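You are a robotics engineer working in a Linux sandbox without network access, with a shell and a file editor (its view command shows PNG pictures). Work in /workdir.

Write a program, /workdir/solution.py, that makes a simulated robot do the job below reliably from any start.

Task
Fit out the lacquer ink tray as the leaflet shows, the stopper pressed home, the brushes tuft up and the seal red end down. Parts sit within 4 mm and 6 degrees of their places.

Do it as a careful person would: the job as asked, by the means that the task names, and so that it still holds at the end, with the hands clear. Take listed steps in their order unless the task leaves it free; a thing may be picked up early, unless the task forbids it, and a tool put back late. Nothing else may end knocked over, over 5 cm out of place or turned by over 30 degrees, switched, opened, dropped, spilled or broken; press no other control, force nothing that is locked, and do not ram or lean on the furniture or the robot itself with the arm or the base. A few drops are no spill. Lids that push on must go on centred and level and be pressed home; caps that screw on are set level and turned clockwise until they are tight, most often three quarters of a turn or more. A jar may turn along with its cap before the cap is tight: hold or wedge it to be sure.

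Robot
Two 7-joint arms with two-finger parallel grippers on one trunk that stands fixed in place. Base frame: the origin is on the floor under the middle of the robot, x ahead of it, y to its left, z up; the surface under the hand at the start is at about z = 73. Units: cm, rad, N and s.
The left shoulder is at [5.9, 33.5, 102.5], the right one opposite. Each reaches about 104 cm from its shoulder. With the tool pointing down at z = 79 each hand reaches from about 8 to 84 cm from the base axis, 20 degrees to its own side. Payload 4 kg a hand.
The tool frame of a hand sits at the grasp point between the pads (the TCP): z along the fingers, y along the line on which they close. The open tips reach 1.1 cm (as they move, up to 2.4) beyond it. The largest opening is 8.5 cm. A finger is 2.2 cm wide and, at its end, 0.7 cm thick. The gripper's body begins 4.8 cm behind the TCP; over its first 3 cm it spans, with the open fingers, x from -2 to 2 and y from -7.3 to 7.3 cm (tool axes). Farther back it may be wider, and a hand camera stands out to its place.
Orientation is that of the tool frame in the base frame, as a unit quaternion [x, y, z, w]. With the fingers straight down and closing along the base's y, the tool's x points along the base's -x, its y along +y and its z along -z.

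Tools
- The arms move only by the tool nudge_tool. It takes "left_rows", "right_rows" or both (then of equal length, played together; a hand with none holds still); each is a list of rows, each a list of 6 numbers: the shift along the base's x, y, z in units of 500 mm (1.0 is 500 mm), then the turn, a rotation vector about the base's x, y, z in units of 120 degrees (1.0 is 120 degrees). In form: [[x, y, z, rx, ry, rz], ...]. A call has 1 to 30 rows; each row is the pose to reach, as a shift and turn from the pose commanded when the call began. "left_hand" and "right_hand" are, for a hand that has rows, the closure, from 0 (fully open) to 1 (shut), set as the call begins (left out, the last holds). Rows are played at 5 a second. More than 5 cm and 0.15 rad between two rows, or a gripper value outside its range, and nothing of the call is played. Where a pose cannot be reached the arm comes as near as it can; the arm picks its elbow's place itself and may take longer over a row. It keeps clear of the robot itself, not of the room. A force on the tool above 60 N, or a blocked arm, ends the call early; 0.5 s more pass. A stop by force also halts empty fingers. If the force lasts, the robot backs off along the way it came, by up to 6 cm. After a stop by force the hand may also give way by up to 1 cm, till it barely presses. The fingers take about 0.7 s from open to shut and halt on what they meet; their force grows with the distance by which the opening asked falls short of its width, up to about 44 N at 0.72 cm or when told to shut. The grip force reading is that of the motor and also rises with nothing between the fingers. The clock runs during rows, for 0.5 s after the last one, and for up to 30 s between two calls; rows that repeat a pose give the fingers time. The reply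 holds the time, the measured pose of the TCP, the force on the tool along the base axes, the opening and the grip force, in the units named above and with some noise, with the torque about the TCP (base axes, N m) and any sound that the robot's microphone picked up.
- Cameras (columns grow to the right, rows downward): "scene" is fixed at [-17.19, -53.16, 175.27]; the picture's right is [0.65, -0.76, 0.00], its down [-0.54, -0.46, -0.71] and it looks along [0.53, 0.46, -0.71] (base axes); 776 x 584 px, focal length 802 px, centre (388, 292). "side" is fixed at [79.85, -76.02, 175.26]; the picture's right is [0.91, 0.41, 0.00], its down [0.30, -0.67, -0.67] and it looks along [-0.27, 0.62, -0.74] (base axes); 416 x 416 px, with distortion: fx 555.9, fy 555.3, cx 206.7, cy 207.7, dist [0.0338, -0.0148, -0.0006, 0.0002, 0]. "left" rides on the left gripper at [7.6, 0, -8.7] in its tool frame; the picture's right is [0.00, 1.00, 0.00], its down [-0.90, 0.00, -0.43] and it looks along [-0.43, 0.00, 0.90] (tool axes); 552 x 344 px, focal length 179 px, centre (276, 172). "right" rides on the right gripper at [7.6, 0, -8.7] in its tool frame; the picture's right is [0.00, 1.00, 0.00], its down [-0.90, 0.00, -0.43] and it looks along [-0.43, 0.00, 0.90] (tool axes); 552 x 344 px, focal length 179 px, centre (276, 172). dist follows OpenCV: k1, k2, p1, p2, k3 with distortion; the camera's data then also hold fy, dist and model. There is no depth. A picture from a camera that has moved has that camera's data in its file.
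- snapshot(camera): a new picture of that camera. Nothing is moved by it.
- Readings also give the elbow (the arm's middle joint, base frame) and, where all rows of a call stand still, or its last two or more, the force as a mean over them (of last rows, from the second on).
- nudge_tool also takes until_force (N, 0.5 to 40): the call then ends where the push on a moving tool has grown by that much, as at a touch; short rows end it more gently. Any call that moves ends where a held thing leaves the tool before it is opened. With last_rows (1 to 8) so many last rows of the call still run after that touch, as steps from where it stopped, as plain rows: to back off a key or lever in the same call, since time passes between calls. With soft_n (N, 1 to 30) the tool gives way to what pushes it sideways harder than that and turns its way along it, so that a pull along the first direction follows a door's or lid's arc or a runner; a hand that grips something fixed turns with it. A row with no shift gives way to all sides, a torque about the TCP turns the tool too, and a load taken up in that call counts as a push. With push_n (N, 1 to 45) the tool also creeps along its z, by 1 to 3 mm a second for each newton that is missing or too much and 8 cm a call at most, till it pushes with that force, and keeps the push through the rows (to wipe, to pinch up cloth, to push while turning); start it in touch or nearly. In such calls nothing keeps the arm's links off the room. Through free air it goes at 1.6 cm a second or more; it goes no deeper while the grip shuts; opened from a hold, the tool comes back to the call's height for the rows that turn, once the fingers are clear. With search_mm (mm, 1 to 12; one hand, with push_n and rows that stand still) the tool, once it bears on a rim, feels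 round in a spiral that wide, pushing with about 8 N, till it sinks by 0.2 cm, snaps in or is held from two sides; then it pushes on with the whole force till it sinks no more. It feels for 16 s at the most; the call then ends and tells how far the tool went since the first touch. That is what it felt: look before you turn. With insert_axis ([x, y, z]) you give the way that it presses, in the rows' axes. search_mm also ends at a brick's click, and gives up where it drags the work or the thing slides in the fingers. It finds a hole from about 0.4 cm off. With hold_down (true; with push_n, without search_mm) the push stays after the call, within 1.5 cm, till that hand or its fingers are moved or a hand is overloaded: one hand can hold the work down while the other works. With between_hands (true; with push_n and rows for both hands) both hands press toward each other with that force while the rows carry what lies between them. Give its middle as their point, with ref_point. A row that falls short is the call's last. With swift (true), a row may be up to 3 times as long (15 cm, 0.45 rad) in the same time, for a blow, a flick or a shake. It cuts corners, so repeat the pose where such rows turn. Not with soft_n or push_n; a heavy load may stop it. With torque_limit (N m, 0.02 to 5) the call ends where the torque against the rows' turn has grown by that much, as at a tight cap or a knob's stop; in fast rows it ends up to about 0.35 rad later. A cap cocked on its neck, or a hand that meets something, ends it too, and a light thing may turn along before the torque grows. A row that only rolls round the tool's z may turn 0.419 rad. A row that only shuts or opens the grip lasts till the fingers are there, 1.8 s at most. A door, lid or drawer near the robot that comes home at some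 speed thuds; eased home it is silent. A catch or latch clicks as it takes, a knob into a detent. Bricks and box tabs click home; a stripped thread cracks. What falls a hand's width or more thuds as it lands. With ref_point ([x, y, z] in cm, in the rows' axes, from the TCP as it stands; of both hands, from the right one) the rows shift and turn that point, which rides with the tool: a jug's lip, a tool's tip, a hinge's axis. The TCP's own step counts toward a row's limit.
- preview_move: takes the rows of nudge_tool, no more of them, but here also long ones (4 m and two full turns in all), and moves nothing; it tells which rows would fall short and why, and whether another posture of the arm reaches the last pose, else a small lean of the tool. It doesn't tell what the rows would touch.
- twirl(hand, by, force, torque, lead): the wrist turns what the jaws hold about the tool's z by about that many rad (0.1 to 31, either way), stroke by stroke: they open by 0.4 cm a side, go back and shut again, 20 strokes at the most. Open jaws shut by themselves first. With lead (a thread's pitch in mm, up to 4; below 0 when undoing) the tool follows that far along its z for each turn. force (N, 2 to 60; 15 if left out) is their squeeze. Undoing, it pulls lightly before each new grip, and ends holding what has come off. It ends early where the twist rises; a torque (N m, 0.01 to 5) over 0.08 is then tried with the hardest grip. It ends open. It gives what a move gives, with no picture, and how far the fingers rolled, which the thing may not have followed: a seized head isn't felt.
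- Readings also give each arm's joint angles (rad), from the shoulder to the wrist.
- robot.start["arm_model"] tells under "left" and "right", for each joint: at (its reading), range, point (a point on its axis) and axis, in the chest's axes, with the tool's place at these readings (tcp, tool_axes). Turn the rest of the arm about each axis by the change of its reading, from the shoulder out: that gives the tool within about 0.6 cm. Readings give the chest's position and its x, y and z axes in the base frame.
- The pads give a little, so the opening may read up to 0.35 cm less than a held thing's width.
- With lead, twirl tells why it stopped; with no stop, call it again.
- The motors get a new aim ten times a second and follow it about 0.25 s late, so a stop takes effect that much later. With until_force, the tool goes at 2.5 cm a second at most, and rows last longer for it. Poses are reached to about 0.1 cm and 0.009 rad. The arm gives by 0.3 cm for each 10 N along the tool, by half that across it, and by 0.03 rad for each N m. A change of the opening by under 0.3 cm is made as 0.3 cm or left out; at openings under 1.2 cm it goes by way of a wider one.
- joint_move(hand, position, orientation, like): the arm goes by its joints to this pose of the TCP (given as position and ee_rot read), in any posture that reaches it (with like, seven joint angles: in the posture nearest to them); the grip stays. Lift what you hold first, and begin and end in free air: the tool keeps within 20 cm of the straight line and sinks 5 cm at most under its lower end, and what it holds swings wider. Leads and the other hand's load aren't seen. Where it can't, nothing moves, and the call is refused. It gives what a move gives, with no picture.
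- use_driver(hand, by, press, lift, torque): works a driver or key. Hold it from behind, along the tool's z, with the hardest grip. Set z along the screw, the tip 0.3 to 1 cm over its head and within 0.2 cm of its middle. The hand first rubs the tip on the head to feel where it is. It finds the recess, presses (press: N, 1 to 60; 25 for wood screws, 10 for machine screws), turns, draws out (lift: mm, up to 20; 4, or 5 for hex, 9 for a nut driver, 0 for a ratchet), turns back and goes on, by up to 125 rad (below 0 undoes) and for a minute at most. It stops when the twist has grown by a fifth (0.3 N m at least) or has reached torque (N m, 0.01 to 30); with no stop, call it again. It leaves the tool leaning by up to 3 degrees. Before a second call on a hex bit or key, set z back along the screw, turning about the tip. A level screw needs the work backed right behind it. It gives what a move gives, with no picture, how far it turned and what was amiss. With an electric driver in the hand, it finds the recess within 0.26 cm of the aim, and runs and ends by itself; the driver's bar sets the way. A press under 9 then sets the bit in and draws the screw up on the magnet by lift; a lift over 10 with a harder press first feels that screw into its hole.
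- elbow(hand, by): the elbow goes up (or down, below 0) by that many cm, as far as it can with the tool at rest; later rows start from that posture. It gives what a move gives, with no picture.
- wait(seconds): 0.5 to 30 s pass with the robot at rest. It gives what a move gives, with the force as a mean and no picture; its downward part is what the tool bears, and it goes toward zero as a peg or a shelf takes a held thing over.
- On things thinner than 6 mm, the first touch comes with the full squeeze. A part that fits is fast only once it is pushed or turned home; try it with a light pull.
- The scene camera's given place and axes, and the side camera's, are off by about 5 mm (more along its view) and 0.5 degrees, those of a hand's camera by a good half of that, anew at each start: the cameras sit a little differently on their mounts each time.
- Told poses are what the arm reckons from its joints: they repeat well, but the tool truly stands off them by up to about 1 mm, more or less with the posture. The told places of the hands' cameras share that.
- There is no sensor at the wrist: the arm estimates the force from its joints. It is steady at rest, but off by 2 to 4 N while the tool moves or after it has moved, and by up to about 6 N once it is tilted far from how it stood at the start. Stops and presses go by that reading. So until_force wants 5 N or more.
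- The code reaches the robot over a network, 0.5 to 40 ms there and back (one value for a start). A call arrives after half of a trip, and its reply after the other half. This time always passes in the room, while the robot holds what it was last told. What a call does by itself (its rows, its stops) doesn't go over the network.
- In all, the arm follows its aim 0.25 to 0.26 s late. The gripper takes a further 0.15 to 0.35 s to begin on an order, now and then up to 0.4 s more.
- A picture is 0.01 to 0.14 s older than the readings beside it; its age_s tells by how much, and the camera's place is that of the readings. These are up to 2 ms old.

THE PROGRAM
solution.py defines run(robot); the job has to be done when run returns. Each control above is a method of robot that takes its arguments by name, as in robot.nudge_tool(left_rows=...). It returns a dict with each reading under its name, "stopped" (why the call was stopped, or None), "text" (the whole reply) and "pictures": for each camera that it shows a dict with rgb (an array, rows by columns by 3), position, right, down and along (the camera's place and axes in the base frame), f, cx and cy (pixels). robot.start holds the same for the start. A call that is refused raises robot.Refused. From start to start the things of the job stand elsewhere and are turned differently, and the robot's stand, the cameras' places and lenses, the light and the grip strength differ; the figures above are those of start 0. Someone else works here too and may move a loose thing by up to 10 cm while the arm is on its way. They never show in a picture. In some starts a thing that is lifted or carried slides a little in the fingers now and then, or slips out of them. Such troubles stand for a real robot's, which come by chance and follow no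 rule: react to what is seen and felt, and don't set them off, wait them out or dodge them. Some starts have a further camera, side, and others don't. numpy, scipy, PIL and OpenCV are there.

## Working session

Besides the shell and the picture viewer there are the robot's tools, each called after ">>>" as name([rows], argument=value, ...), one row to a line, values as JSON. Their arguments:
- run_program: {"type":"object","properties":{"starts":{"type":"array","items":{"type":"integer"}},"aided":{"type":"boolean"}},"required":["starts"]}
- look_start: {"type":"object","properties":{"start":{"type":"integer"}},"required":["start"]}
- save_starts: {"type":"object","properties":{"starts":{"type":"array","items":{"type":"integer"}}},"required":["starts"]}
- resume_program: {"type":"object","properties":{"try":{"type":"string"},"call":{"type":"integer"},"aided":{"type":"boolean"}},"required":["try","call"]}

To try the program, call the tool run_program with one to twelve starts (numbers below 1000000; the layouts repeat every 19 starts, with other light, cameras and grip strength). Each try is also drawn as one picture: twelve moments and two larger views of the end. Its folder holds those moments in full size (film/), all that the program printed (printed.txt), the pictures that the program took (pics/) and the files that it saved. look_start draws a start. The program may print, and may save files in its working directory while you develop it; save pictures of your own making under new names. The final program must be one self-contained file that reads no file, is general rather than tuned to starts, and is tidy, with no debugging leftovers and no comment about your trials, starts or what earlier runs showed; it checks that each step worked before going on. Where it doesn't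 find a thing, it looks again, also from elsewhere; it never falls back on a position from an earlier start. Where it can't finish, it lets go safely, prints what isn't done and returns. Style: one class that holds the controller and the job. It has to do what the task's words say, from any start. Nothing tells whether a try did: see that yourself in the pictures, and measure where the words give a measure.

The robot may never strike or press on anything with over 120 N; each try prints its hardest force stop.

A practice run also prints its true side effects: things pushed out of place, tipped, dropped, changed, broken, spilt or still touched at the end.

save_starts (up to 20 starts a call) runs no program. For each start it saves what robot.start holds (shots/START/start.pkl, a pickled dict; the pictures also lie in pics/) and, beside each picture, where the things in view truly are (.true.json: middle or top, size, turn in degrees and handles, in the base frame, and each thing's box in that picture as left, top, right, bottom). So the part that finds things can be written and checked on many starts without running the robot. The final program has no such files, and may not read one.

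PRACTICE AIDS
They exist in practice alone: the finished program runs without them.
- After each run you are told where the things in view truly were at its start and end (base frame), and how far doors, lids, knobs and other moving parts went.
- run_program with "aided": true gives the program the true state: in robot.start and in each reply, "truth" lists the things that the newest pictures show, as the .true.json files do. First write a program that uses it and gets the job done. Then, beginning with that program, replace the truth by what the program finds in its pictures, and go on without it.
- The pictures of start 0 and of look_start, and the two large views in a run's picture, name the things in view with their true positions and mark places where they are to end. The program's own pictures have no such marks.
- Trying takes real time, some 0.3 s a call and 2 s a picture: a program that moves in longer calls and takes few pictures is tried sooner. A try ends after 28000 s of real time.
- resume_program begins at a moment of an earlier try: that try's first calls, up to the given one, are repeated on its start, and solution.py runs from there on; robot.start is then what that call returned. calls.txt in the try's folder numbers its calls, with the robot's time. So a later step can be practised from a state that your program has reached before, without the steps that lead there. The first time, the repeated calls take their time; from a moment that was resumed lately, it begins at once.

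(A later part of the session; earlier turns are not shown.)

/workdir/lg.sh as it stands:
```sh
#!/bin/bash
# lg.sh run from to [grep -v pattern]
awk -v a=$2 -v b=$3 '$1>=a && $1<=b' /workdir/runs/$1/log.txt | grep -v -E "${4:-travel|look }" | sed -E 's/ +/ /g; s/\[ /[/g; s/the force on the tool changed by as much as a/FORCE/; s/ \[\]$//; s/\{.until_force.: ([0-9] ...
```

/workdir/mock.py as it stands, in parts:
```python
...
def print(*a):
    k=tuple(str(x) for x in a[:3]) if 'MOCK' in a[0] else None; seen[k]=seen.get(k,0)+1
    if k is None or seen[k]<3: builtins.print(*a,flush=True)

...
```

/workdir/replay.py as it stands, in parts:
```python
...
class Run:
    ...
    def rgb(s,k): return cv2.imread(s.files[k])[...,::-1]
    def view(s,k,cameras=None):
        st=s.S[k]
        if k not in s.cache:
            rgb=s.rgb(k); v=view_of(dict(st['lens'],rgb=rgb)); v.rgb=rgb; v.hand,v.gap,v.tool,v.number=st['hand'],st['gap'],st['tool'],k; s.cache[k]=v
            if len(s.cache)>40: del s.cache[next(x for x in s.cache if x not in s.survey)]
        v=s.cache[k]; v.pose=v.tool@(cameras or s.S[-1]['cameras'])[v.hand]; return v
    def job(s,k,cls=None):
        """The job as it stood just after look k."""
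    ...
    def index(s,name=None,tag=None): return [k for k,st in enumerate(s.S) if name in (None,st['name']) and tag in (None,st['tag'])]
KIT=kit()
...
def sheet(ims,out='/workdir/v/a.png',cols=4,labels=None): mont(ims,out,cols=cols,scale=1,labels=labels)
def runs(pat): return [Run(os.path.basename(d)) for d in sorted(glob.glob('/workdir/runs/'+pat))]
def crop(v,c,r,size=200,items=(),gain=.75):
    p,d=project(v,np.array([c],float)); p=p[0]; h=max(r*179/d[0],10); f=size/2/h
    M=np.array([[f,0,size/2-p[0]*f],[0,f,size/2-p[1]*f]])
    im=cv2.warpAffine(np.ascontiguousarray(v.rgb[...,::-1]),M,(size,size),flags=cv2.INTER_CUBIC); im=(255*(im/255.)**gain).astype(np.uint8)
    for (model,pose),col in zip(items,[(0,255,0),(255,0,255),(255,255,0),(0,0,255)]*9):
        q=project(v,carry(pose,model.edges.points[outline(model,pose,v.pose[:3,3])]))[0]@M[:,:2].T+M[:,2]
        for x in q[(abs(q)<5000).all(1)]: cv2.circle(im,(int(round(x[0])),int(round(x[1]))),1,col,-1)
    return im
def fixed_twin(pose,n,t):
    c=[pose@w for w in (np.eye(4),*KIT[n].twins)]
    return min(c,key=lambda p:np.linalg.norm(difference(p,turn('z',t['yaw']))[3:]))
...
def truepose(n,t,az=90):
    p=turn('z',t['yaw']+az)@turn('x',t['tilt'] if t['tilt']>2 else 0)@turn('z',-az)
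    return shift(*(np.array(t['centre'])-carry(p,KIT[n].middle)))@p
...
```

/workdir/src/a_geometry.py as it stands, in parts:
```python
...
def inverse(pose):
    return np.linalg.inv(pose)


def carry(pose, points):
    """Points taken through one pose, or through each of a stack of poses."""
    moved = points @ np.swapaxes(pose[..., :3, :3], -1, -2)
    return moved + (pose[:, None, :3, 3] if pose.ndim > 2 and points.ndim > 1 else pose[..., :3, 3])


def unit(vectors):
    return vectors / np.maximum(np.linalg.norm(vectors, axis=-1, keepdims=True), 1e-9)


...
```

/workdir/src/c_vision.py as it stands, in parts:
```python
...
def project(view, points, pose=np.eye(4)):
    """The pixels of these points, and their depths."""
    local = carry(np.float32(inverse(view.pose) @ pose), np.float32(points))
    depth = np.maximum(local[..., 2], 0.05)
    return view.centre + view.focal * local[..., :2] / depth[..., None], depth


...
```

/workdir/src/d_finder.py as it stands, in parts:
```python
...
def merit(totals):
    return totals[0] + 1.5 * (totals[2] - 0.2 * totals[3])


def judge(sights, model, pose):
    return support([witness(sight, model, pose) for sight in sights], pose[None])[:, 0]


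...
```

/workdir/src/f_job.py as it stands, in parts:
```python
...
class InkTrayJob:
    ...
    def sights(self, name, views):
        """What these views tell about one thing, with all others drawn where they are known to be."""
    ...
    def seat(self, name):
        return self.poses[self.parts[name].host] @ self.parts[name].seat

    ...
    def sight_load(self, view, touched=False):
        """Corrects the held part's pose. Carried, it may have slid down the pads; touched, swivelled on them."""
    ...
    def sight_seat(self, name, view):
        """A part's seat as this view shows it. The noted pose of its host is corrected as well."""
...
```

```bash
cd /workdir; for s in 33 35 24 29 36 27; do echo == $s; cat runs/014_start$s/events.txt | cut -c1-110 | tr '\n' ';' | fold -w 3000; echo; done
```

```text
== 33
0 swing ;67 search seal 0;171 FAIL long divider it slipped from the fingers;173 search long divider 0;203 pass long divider;257 swing inkstone;260 FAIL inkstone the robot refused a move: it found no way there; nothing mov;261 set down inkstone;262 swing inkstone;284 swing inkstone;483 set down stopper;488 FAIL stopper it slipped from the fingers;488 search stopper 0;526 set down stopper;627 set down ink stick;628 swing ink stick;631 FAIL ink stick the robot refused a move: it found no way there; nothing mov;632 set down ink stick;672 set down ink stick;685 swing ink stick;917 probes red brush 8;
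== 35
85 twin wrong short divider False 180;108 swing short divider;123 twin wrong short divider False 180;154 twin wrong short divider False 180;157 twin wrong short divider False 180;157 FAIL short divider the fingers cannot take it where it lies;170 twin wrong short divider True 180;170 FAIL short divider the fingers cannot take it where it lies;182 twin wrong short divider False 180;186 twin wrong short divider True 180;186 FAIL short divider the fingers cannot take it where it lies;207 twin wrong short divider False 180;207 swing short divider;217 twin wrong short divider True 180;250 twin wrong short divider True 180;284 twin wrong short divider True 180;292 FAIL short divider the fingers did not close on it;294 search short divider 0;367 twin wrong long divider False 180;432 slid inkstone [0.01 0.06 0.03] -3.5;447 probes inkstone 6;604 set down stopper;608 slid stopper [ 0.03 -0.01  0.18] 0.6;647 probes stopper 3;736 probes ink stick 3;771 probes stand 3;771 unseated stand;783 search bamboo brush 0;912 probes bamboo brush 12;912 FAIL bamboo brush it does not go in;913 set down bamboo brush;1061 probes red brush 6;1089 slid seal [-0.    0.05 -0.  ] 4.8;1100 slid seal [-0.06  0.04 -0.04] -2.5;1103 slid seal [ 0.01  0.03 -0.01] 3.0;1107 slid seal [-0.    0.03  0.01] -6.5;1111 slid seal [-0.    0.06 -0.  ] 6.9;1118 probes seal 6;1118 unseated seal;1124 unseated seal;1158 slid seal [-0.07  0.09 -0.04] -6.8;1166 probes seal 2;1166 unseated seal;1173 unseated seal;1206 probes seal 2;1225 unseated lid;1235 unseated lid;1267 slid lid [ 0.02  0.12 -0.01] -7.3;1270 slid lid [0.   0.11 0.01] -2.3;1287 slid lid [-0.03  0.12 -0.02] -3.4;1296 slid lid [-0.01  0.14 -0.03] -5.9;1301 probes lid 12;1301 TIME UP;
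== 24
356 set down stopper;370 swing stopper;506 swing bamboo brush;577 probes bamboo brush 4;
== 29
564 slid black brush [0.86 0.02 1.63] -1.0;
== 36
221 probes rest 2;351 set down stopper;546 slid bamboo brush [-0.01 -0.    0.  ] -1.6;552 probes bamboo brush 12;552 FAIL bamboo brush it does not go in;553 set down bamboo brush;653 probes black brush 4;
== 27
0 swing ;378 set down stopper;418 swing stopper;420 FAIL stopper the robot refused a move: it found no way there; nothing mov;421 swing stopper;439 swing stopper;441 FAIL stopper the robot refused a move: it found no way there; nothing mov;456 swing stopper;458 FAIL stopper the robot refused a move: it found no way there; nothing mov;460 swing stopper;478 swing stopper;480 FAIL stopper the robot refused a move: it found no way there; nothing mov;482 GAVE UP stopper;586 probes ink stick 12;634 swing bamboo brush;684 swing black brush;776 slid seal [-0.06 -0.    0.06] -0.9;
```

```bash
cd /workdir; W=150 ./lg.sh 014_start35 60 400 "travel|trim|nudge|twin|load|seat \[" | head -90
```

```text
 85 look 18 peek r
 85 track short divider True [0.66 0.56 0.66 0.56] err [0.62 -0.35 0.02] yaw 0.6 tilt 0.0/0
 85 resolve short divider False err [0.62 -0.35 0.02] yaw 0.6 tilt 180.0/0
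 89 look 19 peek r
 89 track short divider True [0.56 0.53 0.53 0.53] err [0.53 -0.12 0.03] yaw 0.8 tilt 180.0/0
 89 resolve short divider False err [0.53 -0.12 0.03] yaw 0.8 tilt 0.0/0
 94 look 20 peek r
 94 track short divider True [0.65 0.65 0.66 0.65] err [0.46 -0.01 0.03] yaw 0.5 tilt 0.0/0
 94 resolve short divider False err [0.46 -0.01 0.03] yaw 0.5 tilt 0.0/0
 101 look 21 approach r
 101 track short divider True [0.62 0.63 0.62 0.63] err [11.18 7. -0.74] yaw -2.7 tilt 25.7/0
 108 look 22 peek r
 108 track short divider True [0.79 0.63 0.79 0.63] err [11.65 4.7 0.35] yaw -0.2 tilt 24.9/0
 108 resolve short divider False err [11.65 4.7 0.35] yaw -0.2 tilt 24.9/0
 108 !! swing short divider
 108 from [74.59 -9.24 91.7 ] [0.34 0. -0.94] [0.079, 1.023, -0.867, 0.942, 0.972, 1.182, 2.321] to [71.64 -11.19 84.17] [0. 0. -1.]
 121 joint r {} [71.64 -11.23 93.99] F [0.6, -0.1, -0.4] gap 5.05 0.1
 123 look 23 peek r
 123 track short divider True [0.45 0.22 0.22 0.43 0.43 0.22] err [10.02 3.92 -0.36] yaw -3.8 tilt 59.7/0
 123 resolve short divider False err [10.02 3.92 -0.36] yaw -3.8 tilt 120.3/0
 130 look 24 peek r
 130 track short divider True [0.55 0.1 0.1 0.55 0.55 0.1 ] err [-0.35 0.28 0.01] yaw -0.0 tilt 0.0/0
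 130 resolve short divider False err [-0.35 0.28 0.01] yaw -0.0 tilt 0.0/0
 145 look 25 approach r
 145 track short divider True [0.7 0.71 0.76 0.71] err [0.17 -0.39 0.34] yaw 0.0 tilt 8.2/0
 150 look 26 peek r
 150 track short divider True [0.69 0.55 0.7 0.55] err [0.15 -0.03 0.41] yaw -0.0 tilt 6.5/0
 150 resolve short divider False err [0.15 -0.03 0.41] yaw -0.0 tilt 6.5/0
 154 look 27 peek r
 154 track short divider True [0.75 0.53 0.75 0.53] err [10.92 11.02 -0.65] yaw 0.5 tilt 30.6/0
 154 resolve short divider False err [10.92 11.02 -0.65] yaw 0.5 tilt 149.4/0
 157 look 28 peek r
 157 track short divider True [0.6 0.65 0.7 0.65] err [11.69 16. -1.23] yaw 0.1 tilt 45.5/0
 157 resolve short divider False err [11.69 16. -1.23] yaw 0.1 tilt 134.5/0
 157 !! FAIL short divider the fingers cannot take it where it lies
 166 === attempt short divider
 170 look 29 peek r
 170 track short divider True [0.69 0.6 0.69 0.6 ] err [11.61 12.44 -0.95] yaw -1.7 tilt 45.1/0
 170 resolve short divider True err [11.61 12.44 -0.95] yaw -1.7 tilt 134.9/0
 170 !! FAIL short divider the fingers cannot take it where it lies
 178 === attempt short divider
 182 look 30 peek r
 182 track short divider True [0.61 0.63 0.61 0.63] err [11.79 12.87 -1.15] yaw -2.7 tilt 131.6/0
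 182 resolve short divider False err [11.79 12.87 -1.15] yaw -2.7 tilt 131.6/0
 186 look 31 peek r
 186 track short divider True [0.58 0.62 0.63 0.62] err [11.57 11.53 -1.02] yaw -2.9 tilt 105.2/0
 186 resolve short divider True err [11.57 11.53 -1.02] yaw -2.9 tilt 105.2/0
 186 !! FAIL short divider the fingers cannot take it where it lies
 201 === attempt short divider
 207 look 32 peek r
 207 track short divider True [0.53 0.07 0.07 0.53 0.53 0.07] err [7.6 15.31 0.97] yaw -6.7 tilt 16.0/0
 207 resolve short divider False err [7.6 15.31 0.97] yaw -6.7 tilt 164.0/0
 207 !! swing short divider
 207 from [72.06 -5.73 82.8 ] [0. -0.01 -1. ] [0.274, 1.363, -1.098, 0.335, 1.066, 1.62, 0.213] to [71.53 -1.5 81.67] [0.62 -0.17 -0.77]
 215 joint r {} [71.57 -1.45 104.04] F [-2.3, 3.0, 1.8] gap 5.05 0.0
 217 look 33 peek r
 217 track short divider True [0.67 0.62 0.69 0.62] err [10.14 14.36 -0.02] yaw -2.9 tilt 0.0/0
 217 resolve short divider True err [10.14 14.36 -0.02] yaw -2.9 tilt 180.0/0
 250 look 34 approach l
 250 track short divider True [0.28 0.58 0.58 0.58] err [10.04 14.32 -0.09] yaw -2.8 tilt 165.0/0
 250 resolve short divider True err [10.04 14.32 -0.09] yaw -2.8 tilt 165.0/0
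 284 look 35 approach l
 284 track short divider True [0.62 0.41 0.44 0.41] err [10.25 14.28 -0.06] yaw -2.5 tilt 180.0/0
 284 resolve short divider True err [10.25 14.28 -0.06] yaw -2.5 tilt 180.0/0
 284 take short divider left cost 2.8 lean 16 gap 1.4 skew grasp [0. 0. -1.73] [0. 0. 1.] err [10.25 14.28 -0.06] yaw -2.5 tilt 180.0/0
 292 !! FAIL short divider the fingers did not close on it
 294 === attempt short divider
 294 !! search short divider 0
 297 look 36 peek l
 306 look 37 peek l
 306 find short divider 2 q 0.75 err [-0.29 0.03 0.13] yaw 0.3 tilt 24.8/0
 313 look 38 peek l
 313 track short divider True [0.61 0.62 0.61 0.62] err [-0.03 -0.01 -0.01] yaw 0.1 tilt 0.0/0
 313 resolve short divider False err [-0.03 -0.01 -0.01] yaw 0.1 tilt 0.0/0
 316 look 39 peek l
 316 track short divider True [0.69 0.69 0.69 0.69] err [-0.04 -0.01 -0.03] yaw 0.3 tilt 0.0/0
 316 resolve short divider True err [-0.04 -0.01 -0.03] yaw 0.3 tilt 0.0/0
 326 look 40 approach l
 326 track short divider True [0.83 0.78 0.83 0.78] err [-0.03 -0.01 -0.04] yaw 0.3 tilt 0.0/0
 326 resolve short divider True err [-0.03 -0.01 -0.04] yaw 0.3 tilt 0.0/0
 326 take short divider left cost 3.9 lean 15 gap 1.4 grasp [-4.36 0. 2.93] [0.26 0. -0.97] err [-0.03 -0.01 -0.04] yaw 0.3 tilt 0.0/0
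 341 held 0.59 27.5 [-0.5, -0.6, -2.3]
 346 look 41 insert l
 347 look 42 insert l
 350 sunk to [0.02 0.01 0.13]
 353 look 43 move l
 353 seated short divider True [0.81 0.84] misfit 0.06 err [0.02 0.03 -0. ] yaw 0.6 tilt 0.1/0
 353 === attempt long divider
 362 look 44 peek l
 362 track long divider True [0.71 0.47 0.71 0.47] err [-0.02 -0.02 0. ] yaw 0.1 tilt 4.6/0
```

View /workdir/runs/014_start35/film.png

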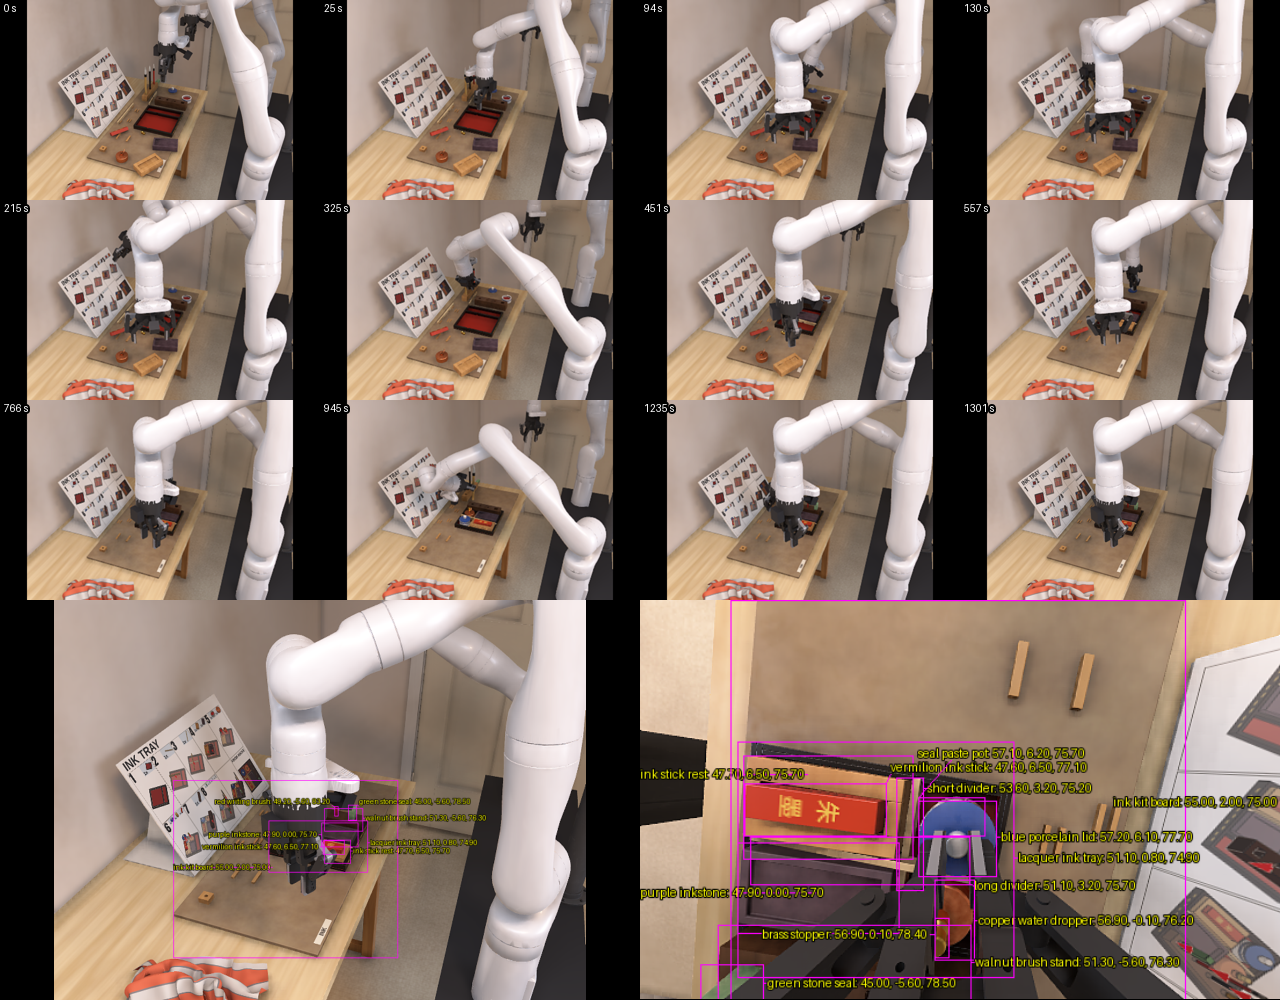

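```bash
cd /workdir; W=150 ./lg.sh 014_start35 362 400 "travel|trim|twin|load|seat \["; ./py - <<'E'
from replay import *
R=Run('014_start35'); ims=[];labs=[]
for k in (18,20,21,22,27,33):
    v=R.view(k); p=R.S[k+1]['poses']['short divider']; t=R.S[k]['truth']['short divider']
    im=np.ascontiguousarray(v.rgb[...,::-1]).copy()
    for pose,col in ((p,(0,255,0)),(truepose('short divider',t),(255,0,255))):
        for x in project(v,carry(pose,KIT['short divider'].edges.points[::3]))[0]:
            if abs(x).max()<3000: cv2.circle(im,(int(x[0]),int(x[1])),0,col,-1)
    ims.append(im); labs.append(str(k))
sheet(ims,cols=2,labels=labs)
E
```

```text
 362 look 44 peek l
 362 track long divider True [0.71 0.47 0.71 0.47] err [-0.02 -0.02 0. ] yaw 0.1 tilt 4.6/0
 362 resolve long divider True err [-0.02 -0.02 0. ] yaw 0.1 tilt 4.6/0
 367 look 45 approach l
 367 track long divider True [0.87 0.88 0.89 0.88] err [0.01 -0.04 -0.02] yaw 0.2 tilt 4.9/0
 367 resolve long divider False err [0.01 -0.04 -0.02] yaw -179.8 tilt 4.9/0
 367 take long divider left cost 0.9 lean 5 gap 2.2 grasp [-0. 0. 2.84] [0. 0. -1.] err [0.01 -0.04 -0.02] yaw -179.8 tilt 4.9/0
 370 nudge l u8 [68.72 1.97 76.67] F [-0.2, -0.3, 0.1] gap 2.2 0.1
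 373 held 0.59 27.8 [-0.1, -0.4, -0.6]
 378 look 46 insert l
 379 look 47 insert l
 387 nudge l u6 [50.98 4.33 77.89] F [-1.2, -0.4, -0.5] gap 0.59 27.9 the force on the tool changed by as much as w
 387 sunk to [-0.02 -0.05 0.56]
 390 look 48 move l
 390 seated long divider True [0.8 0.79] misfit 0.17 err [-0.15 0.06 -0.47] yaw -179.8 tilt 0.1/4
 390 === attempt inkstone
 397 look 49 peek r
 397 track inkstone True [0.68 0.67 0.68 0.67] err [-0.22 -0.21 0.05] yaw 0.3 tilt 0.0/0
 397 resolve inkstone True err [-0.22 -0.21 0.05] yaw 0.3 tilt 0.0/0
```

View /workdir/v/a.png

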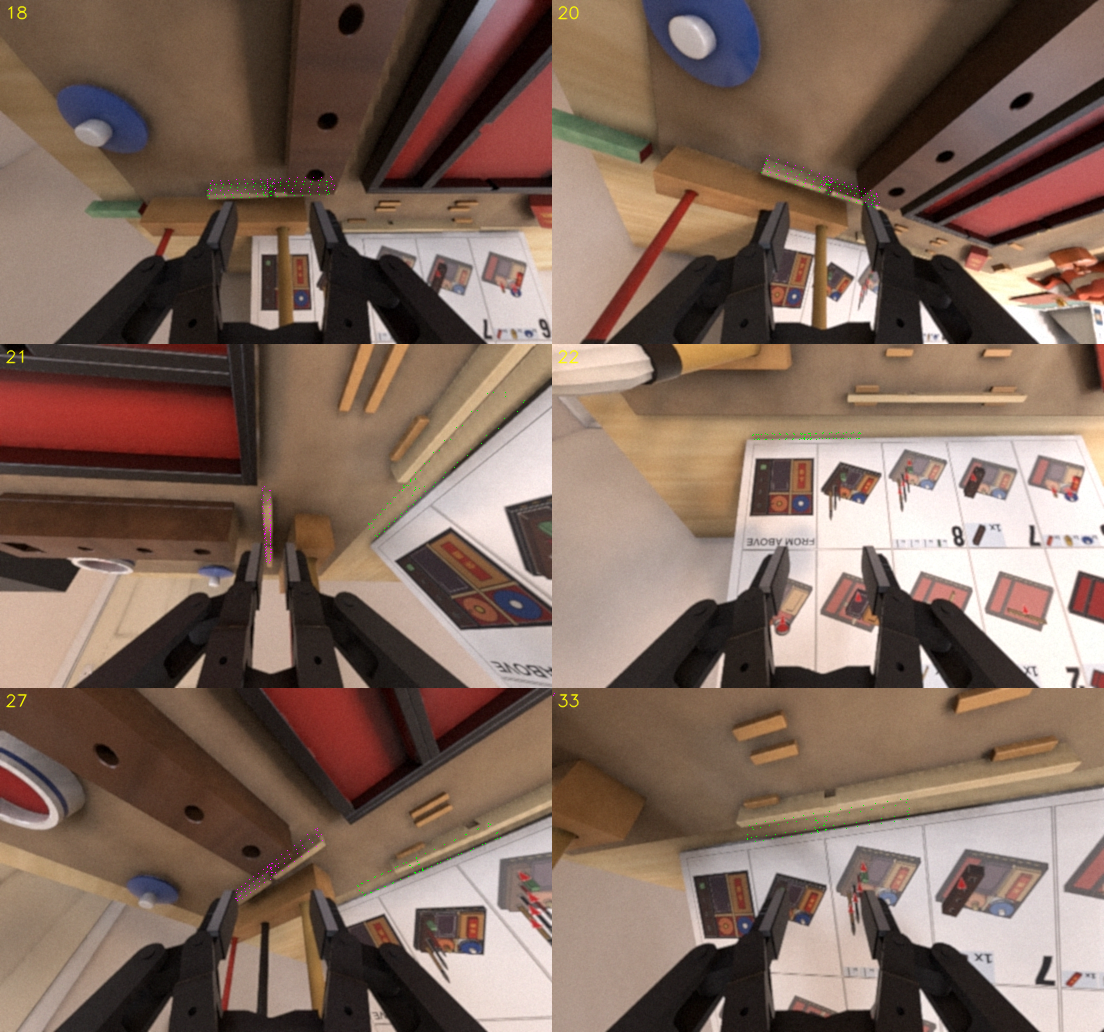

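```bash
cd /workdir; cat > t_sunk.py <<'E'
import glob,re,sys,collections
res=collections.defaultdict(list)
for f in sorted(x for p in sys.argv[1].split() for x in glob.glob('runs/'+p+'/log.txt')):
    name=None; seq=[]; stop=False
    for l in open(f):
        if '=== attempt' in l:
            if seq: res[name].append(f.split('/')[1][9:]+':'+','.join(seq))
            name=l.split('attempt ')[1].strip(); seq=[]
        if "'until_force': 6.0" in l: stop='the force' in l
        if 'sunk to' in l: seq.append('%d%s'%(round(100*float(l.split('[')[1].split(']')[0].split()[2])),'' if stop else 'n'))
for k,v in res.items(): print(k,' '.join(v))
E
./py t_sunk.py '013* 014*'
./py - <<'E'
from replay import *
for R in runs('01[34]*'):
  for n in ('long divider','short divider'):
    out=[]
    for k in R.index(n):
        s=R.S[k]
        if s['held'] or s['tag'] not in ('peek','approach') or n not in s['truth'] or s['truth'][n]['tilt']>10: continue
        j=R.job(k); p=R.S[k+1]['poses'][n]
        if np.linalg.norm(carry(p,KIT[n].middle)-s['truth'][n]['centre'])>.7: continue
        p=fixed_twin(p,n,s['truth'][n]); v=R.view(k); S=j.sights(n,[v])
        sc=np.array([merit(judge(S,KIT[n].detail,p@w)) for w in (np.eye(4),*KIT[n].twins)])
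        e=carry(inverse(p),v.pose[:3,3])-KIT[n].middle
        out.append('%s a%.1f d%.0f %s'%(s['tag'][0],abs(unit(e)[1]),np.linalg.norm(e),np.round(sc[0]-sc[1:],1)))
    print(R.name[9:],n[0],' | '.join(out[:5]))
E
```

```text
short divider 20:-6 23:-3 31:-6 24:4n 27:-7 29:1 33:12n 35:13 36:0
long divider 20:-2 23:83 31:-11 24:-6 27:-4 29:-11 33:5 35:56 36:13
inkstone 20:-7 23:-3 31:-16 24:-6 27:-8 29:-6 33:-1 35:153,131,159,124,159,2 36:-12
rest 20:68n 23:90n 31:43n 24:68n 27:42n 29:53n 33:61n 35:95n 36:133,87n
pot 20:13 23:7 31:13n 24:7 27:15 29:13n 33:12 35:26 36:14n
dropper 20:7 20:10 23:3 31:-2 24:4 27:15 29:-1 33:3 35:1 36:-6
lid 20:6 23:1 31:-4 24:-4 27:-9 29:2 33:0 35:23 36:-1
stopper 20:14 23:63,10 31:18 24:11 27:12 29:12 33:17 35:81,79,15 36:11
ink stick 20:-4 23:1 31:12 24:-6 27:47,37,47,42,40,49,42,38,37,43,83,13 29:-5 33:4 35:41,40,11 36:6
stand 20:6n 23:4 31:7n 24:10n 27:4 29:8n 33:2 35:150,141,7 36:2n
bamboo brush 20:5 23:274,272,275,4 31:267,269,268,10n 24:271,269,272,1n 27:6 29:5n 33:16n 35:236,268,264,289,290,290,289,291,289,290,288,290 35:135 36:267,268,267,268,267,267,268,253,268,263,266,267 36:6
black brush 20:18 23:11 23:13 31:88n 24:1 27:17 29:-60n 33:11 35:17 36:268,267,267,-1
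red brush 20:2 23:4 31:13 24:-1 27:1 29:11 33:273,271,270,258,272,272,272,1 35:273,270,271,268,271,-1 36:2
seal 20:4 23:7 31:19 24:5 27:-5 29:2 33:7 35:246,283,281,283,279,103 35:275,116 35:325,41 36:1
20 l p a0.7 d14 [6.3 0.7 5.7] | p a0.4 d14 [2.2 4.1 3.7]
20 s p a0.8 d10 [4.9]
23 l p a0.4 d13 [2.7 4.  4.6] | p a0.7 d17 [3.1 3.  3. ]
23 s p a0.7 d10 [4.4]
31 l p a0.7 d14 [4.2 3.1 4.9]
31 s p a0.6 d19 [2.6]
24 l p a0.8 d17 [1.2 2.2 1.6]
24 s p a0.3 d10 [3.5] | a a0.0 d16 [-2.] | p a0.7 d15 [-1.1]
27 l p a0.7 d18 [3.6 1.3 2.9] | p a0.7 d14 [4.2 0.8 2.7] | p a0.2 d14 [2.6 1.3 3.7]
27 s p a0.7 d10 [4.9]
29 l p a0.4 d13 [1.2 3.6 4.3]
29 s p a0.6 d9 [3.1]
33 l p a0.3 d14 [2.3 3.  4.3] | p a0.7 d14 [3.3 3.5 6.7]
33 s p a0.8 d10 [5.9]
35 l p a0.6 d13 [4.4 3.5 5.3]
35 s p a0.5 d19 [0.3] | p a0.7 d19 [1.] | p a0.4 d19 [2.9] | a a0.1 d18 [1.3] | p a0.7 d19 [0.]
36 l p a0.6 d14 [4.3 0.5 2.8] | p a0.3 d14 [3.5 4.3 5.3]
36 s p a0.8 d16 [2.4]
```

```bash
cd /workdir; show(){ t0=$(grep "attempt $2" runs/$1/log.txt | head -1 | awk '{print $1}'); echo "== $1 $2"; W=140 ./lg.sh $1 $t0 $((t0+$3)) "look |resolve|track|attempt|travel|held|u8|sunk" | sed -n '/take/,$p' | grep -v "trim 0.[12]" | sed 's/the force on.*//' | head -$4; }; show 014_start36 "bamboo brush" 100 22;  show 014_start24 "bamboo brush" 100 19; show 014_start33 "red brush" 100 15; grep -A8 "take bamboo" runs/014_start36/log.txt | grep travel | cut -c1-120
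```

```text
== 014_start36 bamboo brush
 488 take bamboo brush right cost 1.6 lean 45 gap 2.8 grasp [-1. 0. 6.9] [0.71 0. -0.71] err [0.09 -0.04 0.01] yaw 0.0 tilt 0.0/0
 497 nudge r u8 [60.11 -29.02 81.22] F [0.1, -0.5, 1.1] gap 2.83 0.1
 503 load [] [-0.02 -0. 0. ] [-0. -1.27 0. ] err [0.11 0.02 -0.03] yaw 0.0 tilt 1.0/0
 503 seat [0.73 0.73] [-0.01 0.17 -0.04] [-0.01 -0.02 0.29] err [0.15 0.11 0.03] yaw 0.0 tilt 0.0/0
 505 load [] [-0.02 0. -0. ] [-0.03 -1.36 0.03] err [0.09 0.06 -0.11] yaw 0.0 tilt 0.4/1
 505 seat [0.73 0.73] [0. -0.03 -0.04] [-0.01 -0.15 -0.13] err [0.16 0.09 0.03] yaw -0.1 tilt 0.0/0
 506 trim 0.06 2 1 2 0 -6 -1 -8
 508 nudge r u6 [52.44 -18.35 84.98] F [-0.6, -0.2, 2.3] gap 1.2 39.5 
 509 load [] [-0.02 -0. -0. ] [-0.02 -1.23 0.02] err [0.09 0.09 -0.07] yaw 0.0 tilt 0.2/1
 509 seat [0.76 0.76] [0. -0.05 -0.04] [-0.07 -0.21 0.01] err [0.16 0.04 0.03] yaw -0.1 tilt 0.0/0
 509 trim 0.06 1 -5 0 -3 -3 -4 5
 511 nudge r u6 [52.48 -18.44 84.99] F [-1.6, -1.1, 1.7] gap 1.2 39.5 
 512 load [] [-0.02 -0. -0. ] [-0.02 -1.28 0.02] err [0.03 0.05 -0.05] yaw 0.0 tilt 0.4/1
 512 seat [0.62 0.62] [0.01 -0.01 -0.04] [-0.03 -0.12 -0.05] err [0.18 0.04 0.03] yaw -0.1 tilt 0.0/0
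 512 trim 0.06 1 -1 2 1 -1 -3 5
 514 nudge r u6 [52.47 -18.36 84.98] F [-1.1, -0.2, 1.5] gap 1.2 39.5 
 514 load [] [-0.02 -0. -0. ] [-0.04 -1.19 0.03] err [0.09 0.03 -0.06] yaw 0.0 tilt 0.1/1
 514 seat [0.66 0.66] [-0. 0.05 -0.04] [0. -0.15 0.01] err [0.18 0.09 0.03] yaw -0.1 tilt 0.0/0
 515 trim 0.06 1 -4 2 1 -1 -3 -1
 517 nudge r u6 [52.47 -18.48 84.98] F [-0.6, -1.0, 1.2] gap 1.2 39.4 
 517 load [] [-0.02 -0. -0. ] [-0.03 -1.28 0.02] err [0.01 0.06 -0.08] yaw 0.0 tilt 0.2/1
 517 seat [0.76 0.76] [-0.02 -0.01 -0.08] [-0.03 -0.26 0.07] err [0.16 0.07 0.03] yaw -0.0 tilt 0.0/0
== 014_start24 bamboo brush
 533 take bamboo brush right cost 1.6 lean 30 gap 2.8 grasp [-0.7 0. 10.5] [0.5 0. -0.87] err [-0.05 -0.04 0.02] yaw 0.0 tilt 0.1/0
 541 nudge r u8 [69.81 -14.43 84.8 ] F [0.7, -0.3, 3.3] gap 2.84 0.0
 552 load [] [-0.01 0.02 0. ] [0.06 -0.51 -0.03] err [-0.06 -0.13 0. ] yaw 0.0 tilt 0.9/0
 552 seat [0.76 0.76] [-0.03 -0.19 0.01] [0.12 -0.04 -0.25] err [-0.05 -0.12 0.06] yaw 0.1 tilt 0.0/0
 554 load [] [-0.01 0.01 0. ] [-0.03 -0.31 0.02] err [-0. -0.04 -0.06] yaw 0.0 tilt 0.6/1
 554 seat [0.74 0.74] [0.01 -0.04 -0.01] [0.06 -0.19 0.15] err [-0.05 -0.18 0.06] yaw 0.2 tilt 0.0/0
 560 trim 0.06 8 -7 1 -5 5 3 3
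 561 nudge r u6 [62.53 -5.29 88.61] F [-3.7, 1.7, 0.1] gap 1.16 35.4 
 562 load [] [-0.01 0.02 -0. ] [-0.04 -0.31 0.03] err [-0.06 -0.09 -0.07] yaw 0.0 tilt 0.4/1
 562 seat [0.73 0.73] [0.02 -0. -0.01] [0.06 -0.15 0.04] err [-0.02 -0.19 0.06] yaw 0.3 tilt 0.0/0
 564 trim 0.06 3 -2 -7 1 8 1 -7
 566 nudge r u6 [62.52 -5.29 88.58] F [-3.4, 1.3, 1.0] gap 1.16 35.4 
 567 load [] [-0.01 0.01 0. ] [-0.05 -0.27 0.03] err [-0.06 -0.08 -0.07] yaw 0.0 tilt 0.3/1
 567 seat [0.73 0.73] [-0.02 0.03 -0.01] [0.06 -0.14 -0.07] err [-0.04 -0.15 0.06] yaw 0.2 tilt 0.0/0
 568 trim 0.06 2 0 -4 -6 3 3 1
 570 nudge r u6 [62.54 -5.33 88.61] F [-3.6, 1.6, 0.7] gap 1.16 36.0 
 570 load [] [-0.01 0.02 -0. ] [-0.06 -0.29 0.04] err [-0.03 -0.12 -0.01] yaw 0.0 tilt 0.3/1
 570 seat [0.73 0.73] [0.03 0. -0.01] [0.06 -0.16 0.01] err [-0.01 -0.15 0.06] yaw 0.2 tilt 0.0/0
 571 trim 0.06 1 -1 4 -2 -4 -3 3
== 014_start33 red brush
 863 take red brush right cost 1.3 lean 32 gap 2.4000000000000004 grasp [-0.7 0. 7.66] [0.5 0. -0.87] err [-0.08 0.25 0.01] yaw 0.0 tilt 1.8
 871 nudge r u8 [60.22 -27.34 81.92] F [-0.9, 1.2, -0.3] gap 2.43 0.2
 883 load [] [0.02 0.02 0.01] [-0.08 1.87 0.06] err [0.16 -0.17 -0.04] yaw 0.0 tilt 1.8/1
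 883 seat [0.85 0.85] [0.01 0.01 -0.01] [-0.08 0.08 0.11] err [0.01 0.12 0.04] yaw 0.0 tilt 0.0/0
 884 load [] [0.03 0.02 0.01] [-0.05 2.08 0.04] err [0.19 -0.21 -0.08] yaw 0.0 tilt 0.4/0
 884 seat [0.84 0.84] [0.01 -0.01 -0.02] [-0.08 0.11 -0.12] err [0.02 0.1 0.04] yaw -0.1 tilt 0.0/0
 886 trim 0.06 2 -3 -1 -10 0 0 3
 887 nudge r u6 [43.72 -3.79 85.74] F [-0.8, 1.3, -1.4] gap 0.8 42.5 
 888 load [] [0.03 0.02 0.01] [-0.03 2.29 0.03] err [0.17 -0.18 -0.04] yaw 0.0 tilt 0.3/1
 888 seat [0.83 0.83] [-0.01 0.01 -0.03] [-0.08 0.15 0. ] err [0.01 0.11 0.04] yaw -0.1 tilt 0.0/0
 889 trim 0.06 1 -3 -1 -1 -1 -2 -6
 890 nudge r u6 [43.8 -3.75 85.72] F [1.6, 0.6, -1.3] gap 0.8 41.8 
 891 load [] [0.03 0.02 0.01] [-0.03 2.27 0.03] err [0.15 -0.16 -0.01] yaw 0.0 tilt 0.2/1
 891 seat [0.83 0.83] [-0.01 0.02 -0.01] [-0.09 0.09 0.09] err [-0. 0.03 0.04] yaw -0.0 tilt 0.0/0
 894 trim 0.06 3 1 4 3 -1 -3 6
  496     travel r [ 60.09 -29.04  84.16] [-0.   -0.71 -0.71] miss [-0.    0.08  0.08] [ 3. -0.  3.] q [ 0.43  1.   -0.0
  503     travel r [ 52.43 -18.56  87.63] [ 0.   -0.71 -0.71] miss [-0.09 -0.04  0.05] [-4. -2. -2.] q [ 0.62  0.92 -0.0
  583     travel r [ 52.49 -17.57  87.58] [-0.   -0.71 -0.7 ] miss [ 0.01 -0.06  0.03] [ 0.  3. -1.] q [ 0.64  0.94 -0.0
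```

```bash
cd /workdir; cat src/c_vision.py
```

```text
# ------------------------------------------------------------------------------------- seeing

DARK, EDGE_NOISE, EDGE_CONTRAST = 0.12, 0.06, 0.07
SEEN, GLIMPSED = 0.35, 0.25


def view_of(picture):
    """A picture with its camera, its colours and the strength of its edges in each direction."""
    pose = shift(*picture["position"])
    pose[:3, :3] = Rotation.from_matrix(np.array([picture[key] for key in ("right", "down", "along")]).T).as_matrix()
    image = cv2.GaussianBlur(np.float32(picture["rgb"]) / 255, (0, 0), 0.6)
    colours = cv2.transform(np.log(cv2.GaussianBlur(image, (0, 0), 0.6) + 0.04),
                            np.array([[1 / 3, 1 / 3, 1 / 3], [1, -1, 0], [0, 1, -1]]))
    x, y = (cv2.Sobel(np.log(image + DARK), -1, k, 1 - k) / 8 for k in (1, 0))
    return SimpleNamespace(pose=pose, focal=picture["f"], shape=image.shape[:2],
                           centre=np.array([picture["cx"], picture["cy"]]) - 0.5, image=image, colours=colours,
                           tensor=np.dstack([(x * x).sum(2), (y * y).sum(2), (x * y).sum(2)]), features=None, layers={})


def project(view, points, pose=np.eye(4)):
    """The pixels of these points, and their depths."""
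    local = carry(np.float32(inverse(view.pose) @ pose), np.float32(points))
    depth = np.maximum(local[..., 2], 0.05)
    return view.centre + view.focal * local[..., :2] / depth[..., None], depth


def render(view, solids):
    """The depth and the material that the view would show, at half its resolution."""
    size = np.array(view.shape[::-1]) // 2
    depth, material = np.full(size[::-1], 999.0, np.float32), np.zeros(size[::-1], np.uint8)
    for solid in solids:
        pixels, depths = project(view, solid.corners)
        low = np.clip(np.floor(pixels.min(0) / 2), 0, size).astype(int)
        high = np.clip(np.ceil(pixels.max(0) / 2) + 1, 0, size).astype(int)
        if depths.max() < 0.1 or (high <= low).any():
            continue
        window = np.s_[low[1]:high[1], low[0]:high[0]]
        rows, columns = 2 * np.mgrid[window] + 0.5
        rays = np.stack([columns - view.centre[0], rows - view.centre[1], np.full(rows.shape, view.focal)], -1)
        reach = strike(solid, view.pose[:3, 3], rays.reshape(-1, 3) @ view.pose[:3, :3].T / view.focal)[0]
        nearer = reach.reshape(rows.shape) < depth[window]
        depth[window][nearer] = reach[nearer.ravel()]
        material[window][nearer] = MATERIALS.index(solid.material)
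    return depth, material


def sample(image, pixels, blend=cv2.INTER_LINEAR):
    """The picture's values between its pixels."""
    flat = pixels.reshape(-1, pixels.shape[-2], 2).astype(np.float32)
    values = cv2.remap(image, flat, None, blend, borderMode=cv2.BORDER_REPLICATE)
    return values.reshape(pixels.shape[:-1] + image.shape[2:])


def outline(model, pose, eye):
    """Which of the model's edge points show from this place as a border, a fold or a change of colour."""
    eye = carry(inverse(pose), eye)
    points = model.edges.points
    rays = points - eye
    distance = np.linalg.norm(rays, axis=1)
    across = unit(np.cross(rays, model.edges.along))
    rays = unit(np.vstack([rays, rays + 0.012 * across, rays - 0.012 * across]))
    reach, normal, material = np.full(len(rays), 1e3), np.zeros_like(rays), np.zeros(len(rays), int)
    for solid in model.solids:
        met, face = strike(solid, eye, rays)
        nearer = met < reach
        reach[nearer], normal[nearer] = met[nearer], solid.normals[face[nearer]]
        material[nearer] = MATERIALS.index(solid.material)
    reach, normal, material = (np.split(values, 3) for values in (reach, normal, material))
    border = (np.maximum(*reach[1:]) > distance + 0.4) & (abs(reach[1] - reach[2]) > 0.4)
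    return (reach[0] > distance - 0.05) & (border | (material[1] != material[2]) | ((normal[1] * normal[2]).sum(1) < 0.8) & (reach[1] < 1e3))


def unhidden(cover, pixels, depths):
    """Whether the points lie in the picture and before all else that it shows."""
    return depths < sample(cover, pixels / 2 - 0.25, cv2.INTER_NEAREST)


def edge_terms(sight, model, pose, reach):
    """Looks across each edge of the model for the edge in the picture.

    Returns rows of: the edge point, how its pixel moves with it, the way to the edge found and its weight.
    """
    view = sight.view
    shown = outline(model, pose, view.pose[:3, 3])
    points, along = carry(pose, model.edges.points[shown]), model.edges.along[shown] @ pose[:3, :3].T
    pixels, depths = project(view, points)
    free = unhidden(sight.cover, pixels, depths)
    if not free.any():
        return np.zeros((0, 8))
    points, pixels, depths = points[free], pixels[free], depths[free]
    run = (project(view, points + 0.01 * along[free])[0] - pixels) * 100 * model.edges.length[shown][free, None]
    tangent = unit(run)
    normal = tangent[:, ::-1] * (1, -1)
    offsets = np.arange(-reach - 1, reach + 1.1, 0.5)
    lines = pixels[:, None] + offsets[:, None] * normal[:, None]
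    profile = sum(sample(view.image, lines + side * tangent[:, None]) for side in (-1, 0, 1)) / 3
    slope = np.linalg.norm(profile[:, 2:] - profile[:, :-2], axis=2)
    before, here, after = slope[:, :-2], slope[:, 1:-1], slope[:, 2:]
    contrast = here / (profile[:, 2:-2].mean(2) + DARK) * (here >= before) * (here > after)
    pick = np.arange(len(points)), (np.sqrt(contrast) * np.exp(-(offsets[2:-2] / reach) ** 2)).argmax(1)
    way = offsets[2:-2][pick[1]] + 0.25 * (after - before)[pick] / np.maximum((2 * here - before - after)[pick], 1e-6)
    weight = contrast[pick] ** 2 / (contrast[pick] ** 2 + EDGE_NOISE ** 2) * np.minimum(np.linalg.norm(run, axis=1) / 3, 1.0)
    lean = ((pixels - view.centre) * normal).sum(1, keepdims=True) / view.focal
    gradient = np.c_[normal, -lean] @ view.pose[:3, :3].T * (view.focal / depths[:, None])
    return np.c_[points, gradient, np.clip(way, -reach, reach), weight]


def robust_step(matrix, offsets, weights, stiffness, strain, scale):
    """The step that explains the offsets, outliers aside, against springs to the expected pose."""
    step = np.zeros(matrix.shape[1])
    for _ in range(4):
        weight = weights / (1 + ((offsets - matrix @ step) / scale) ** 2) ** 2
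        information = matrix.T @ (matrix * weight[:, None]) + stiffness
        step = np.linalg.solve(information, matrix.T @ (weight * offsets) - stiffness @ strain)
    return step


def springs(spread, axes=np.eye(3)):
    """The stiffness for a pose known to within these spreads (cm and degrees) along these axes."""
    frame = np.kron(np.eye(2), axes)
    return frame @ np.diag((np.asarray(spread, float) * np.repeat([1.0, np.pi / 180], 3)) ** -2) @ frame.T


def align(sights, model, pose, stiffness, reaches=(4, 3, 2, 2), expected=None, about=None):
    """The pose at which the model's edges lie on those of the pictures."""
    expected = pose if expected is None else expected
    middle = shift(*(model.middle if about is None else about))
    for reach in reaches:
        terms = np.vstack([edge_terms(sight, model, pose, reach) for sight in sights])
        centre = (pose @ middle)[:3, 3]
        strain = difference(expected @ middle, pose @ middle)
        levers = np.c_[terms[:, 3:6], np.cross(terms[:, :3] - centre, terms[:, 3:6])]
        pose = stepped(pose, robust_step(levers, terms[:, 6], terms[:, 7], stiffness, strain, reach / 2), centre)
    return pose
```

```bash
cd /workdir; ./py - <<'E'
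from replay import *
ims=[];labs=[]
for r,n in (('014_start36','bamboo brush'),('014_start24','bamboo brush'),('014_start33','red brush'),('014_start36','black brush')):
    R=Run(r); ks=[k for k in R.index(n,'insert')]
    for k,o in ((ks[0],0),(ks[1],0),(ks[1],1),(ks[3],0)):
        v=R.view(k); j=R.job(k); j.sight_load(v); seat=j.sight_seat(n,v); c=carry(seat,np.array([0,0,3.1]))
        ims.append(crop(v,c,1.6,300,[(KIT['stand'],seat@inverse(KIT[n].seat)),(KIT[n],j.poses[n])] if o else [],gain=.6)); labs.append('%s %d'%(r[-2:],k))
sheet(ims,labels=labs)
E
```

```text
(no output)
```

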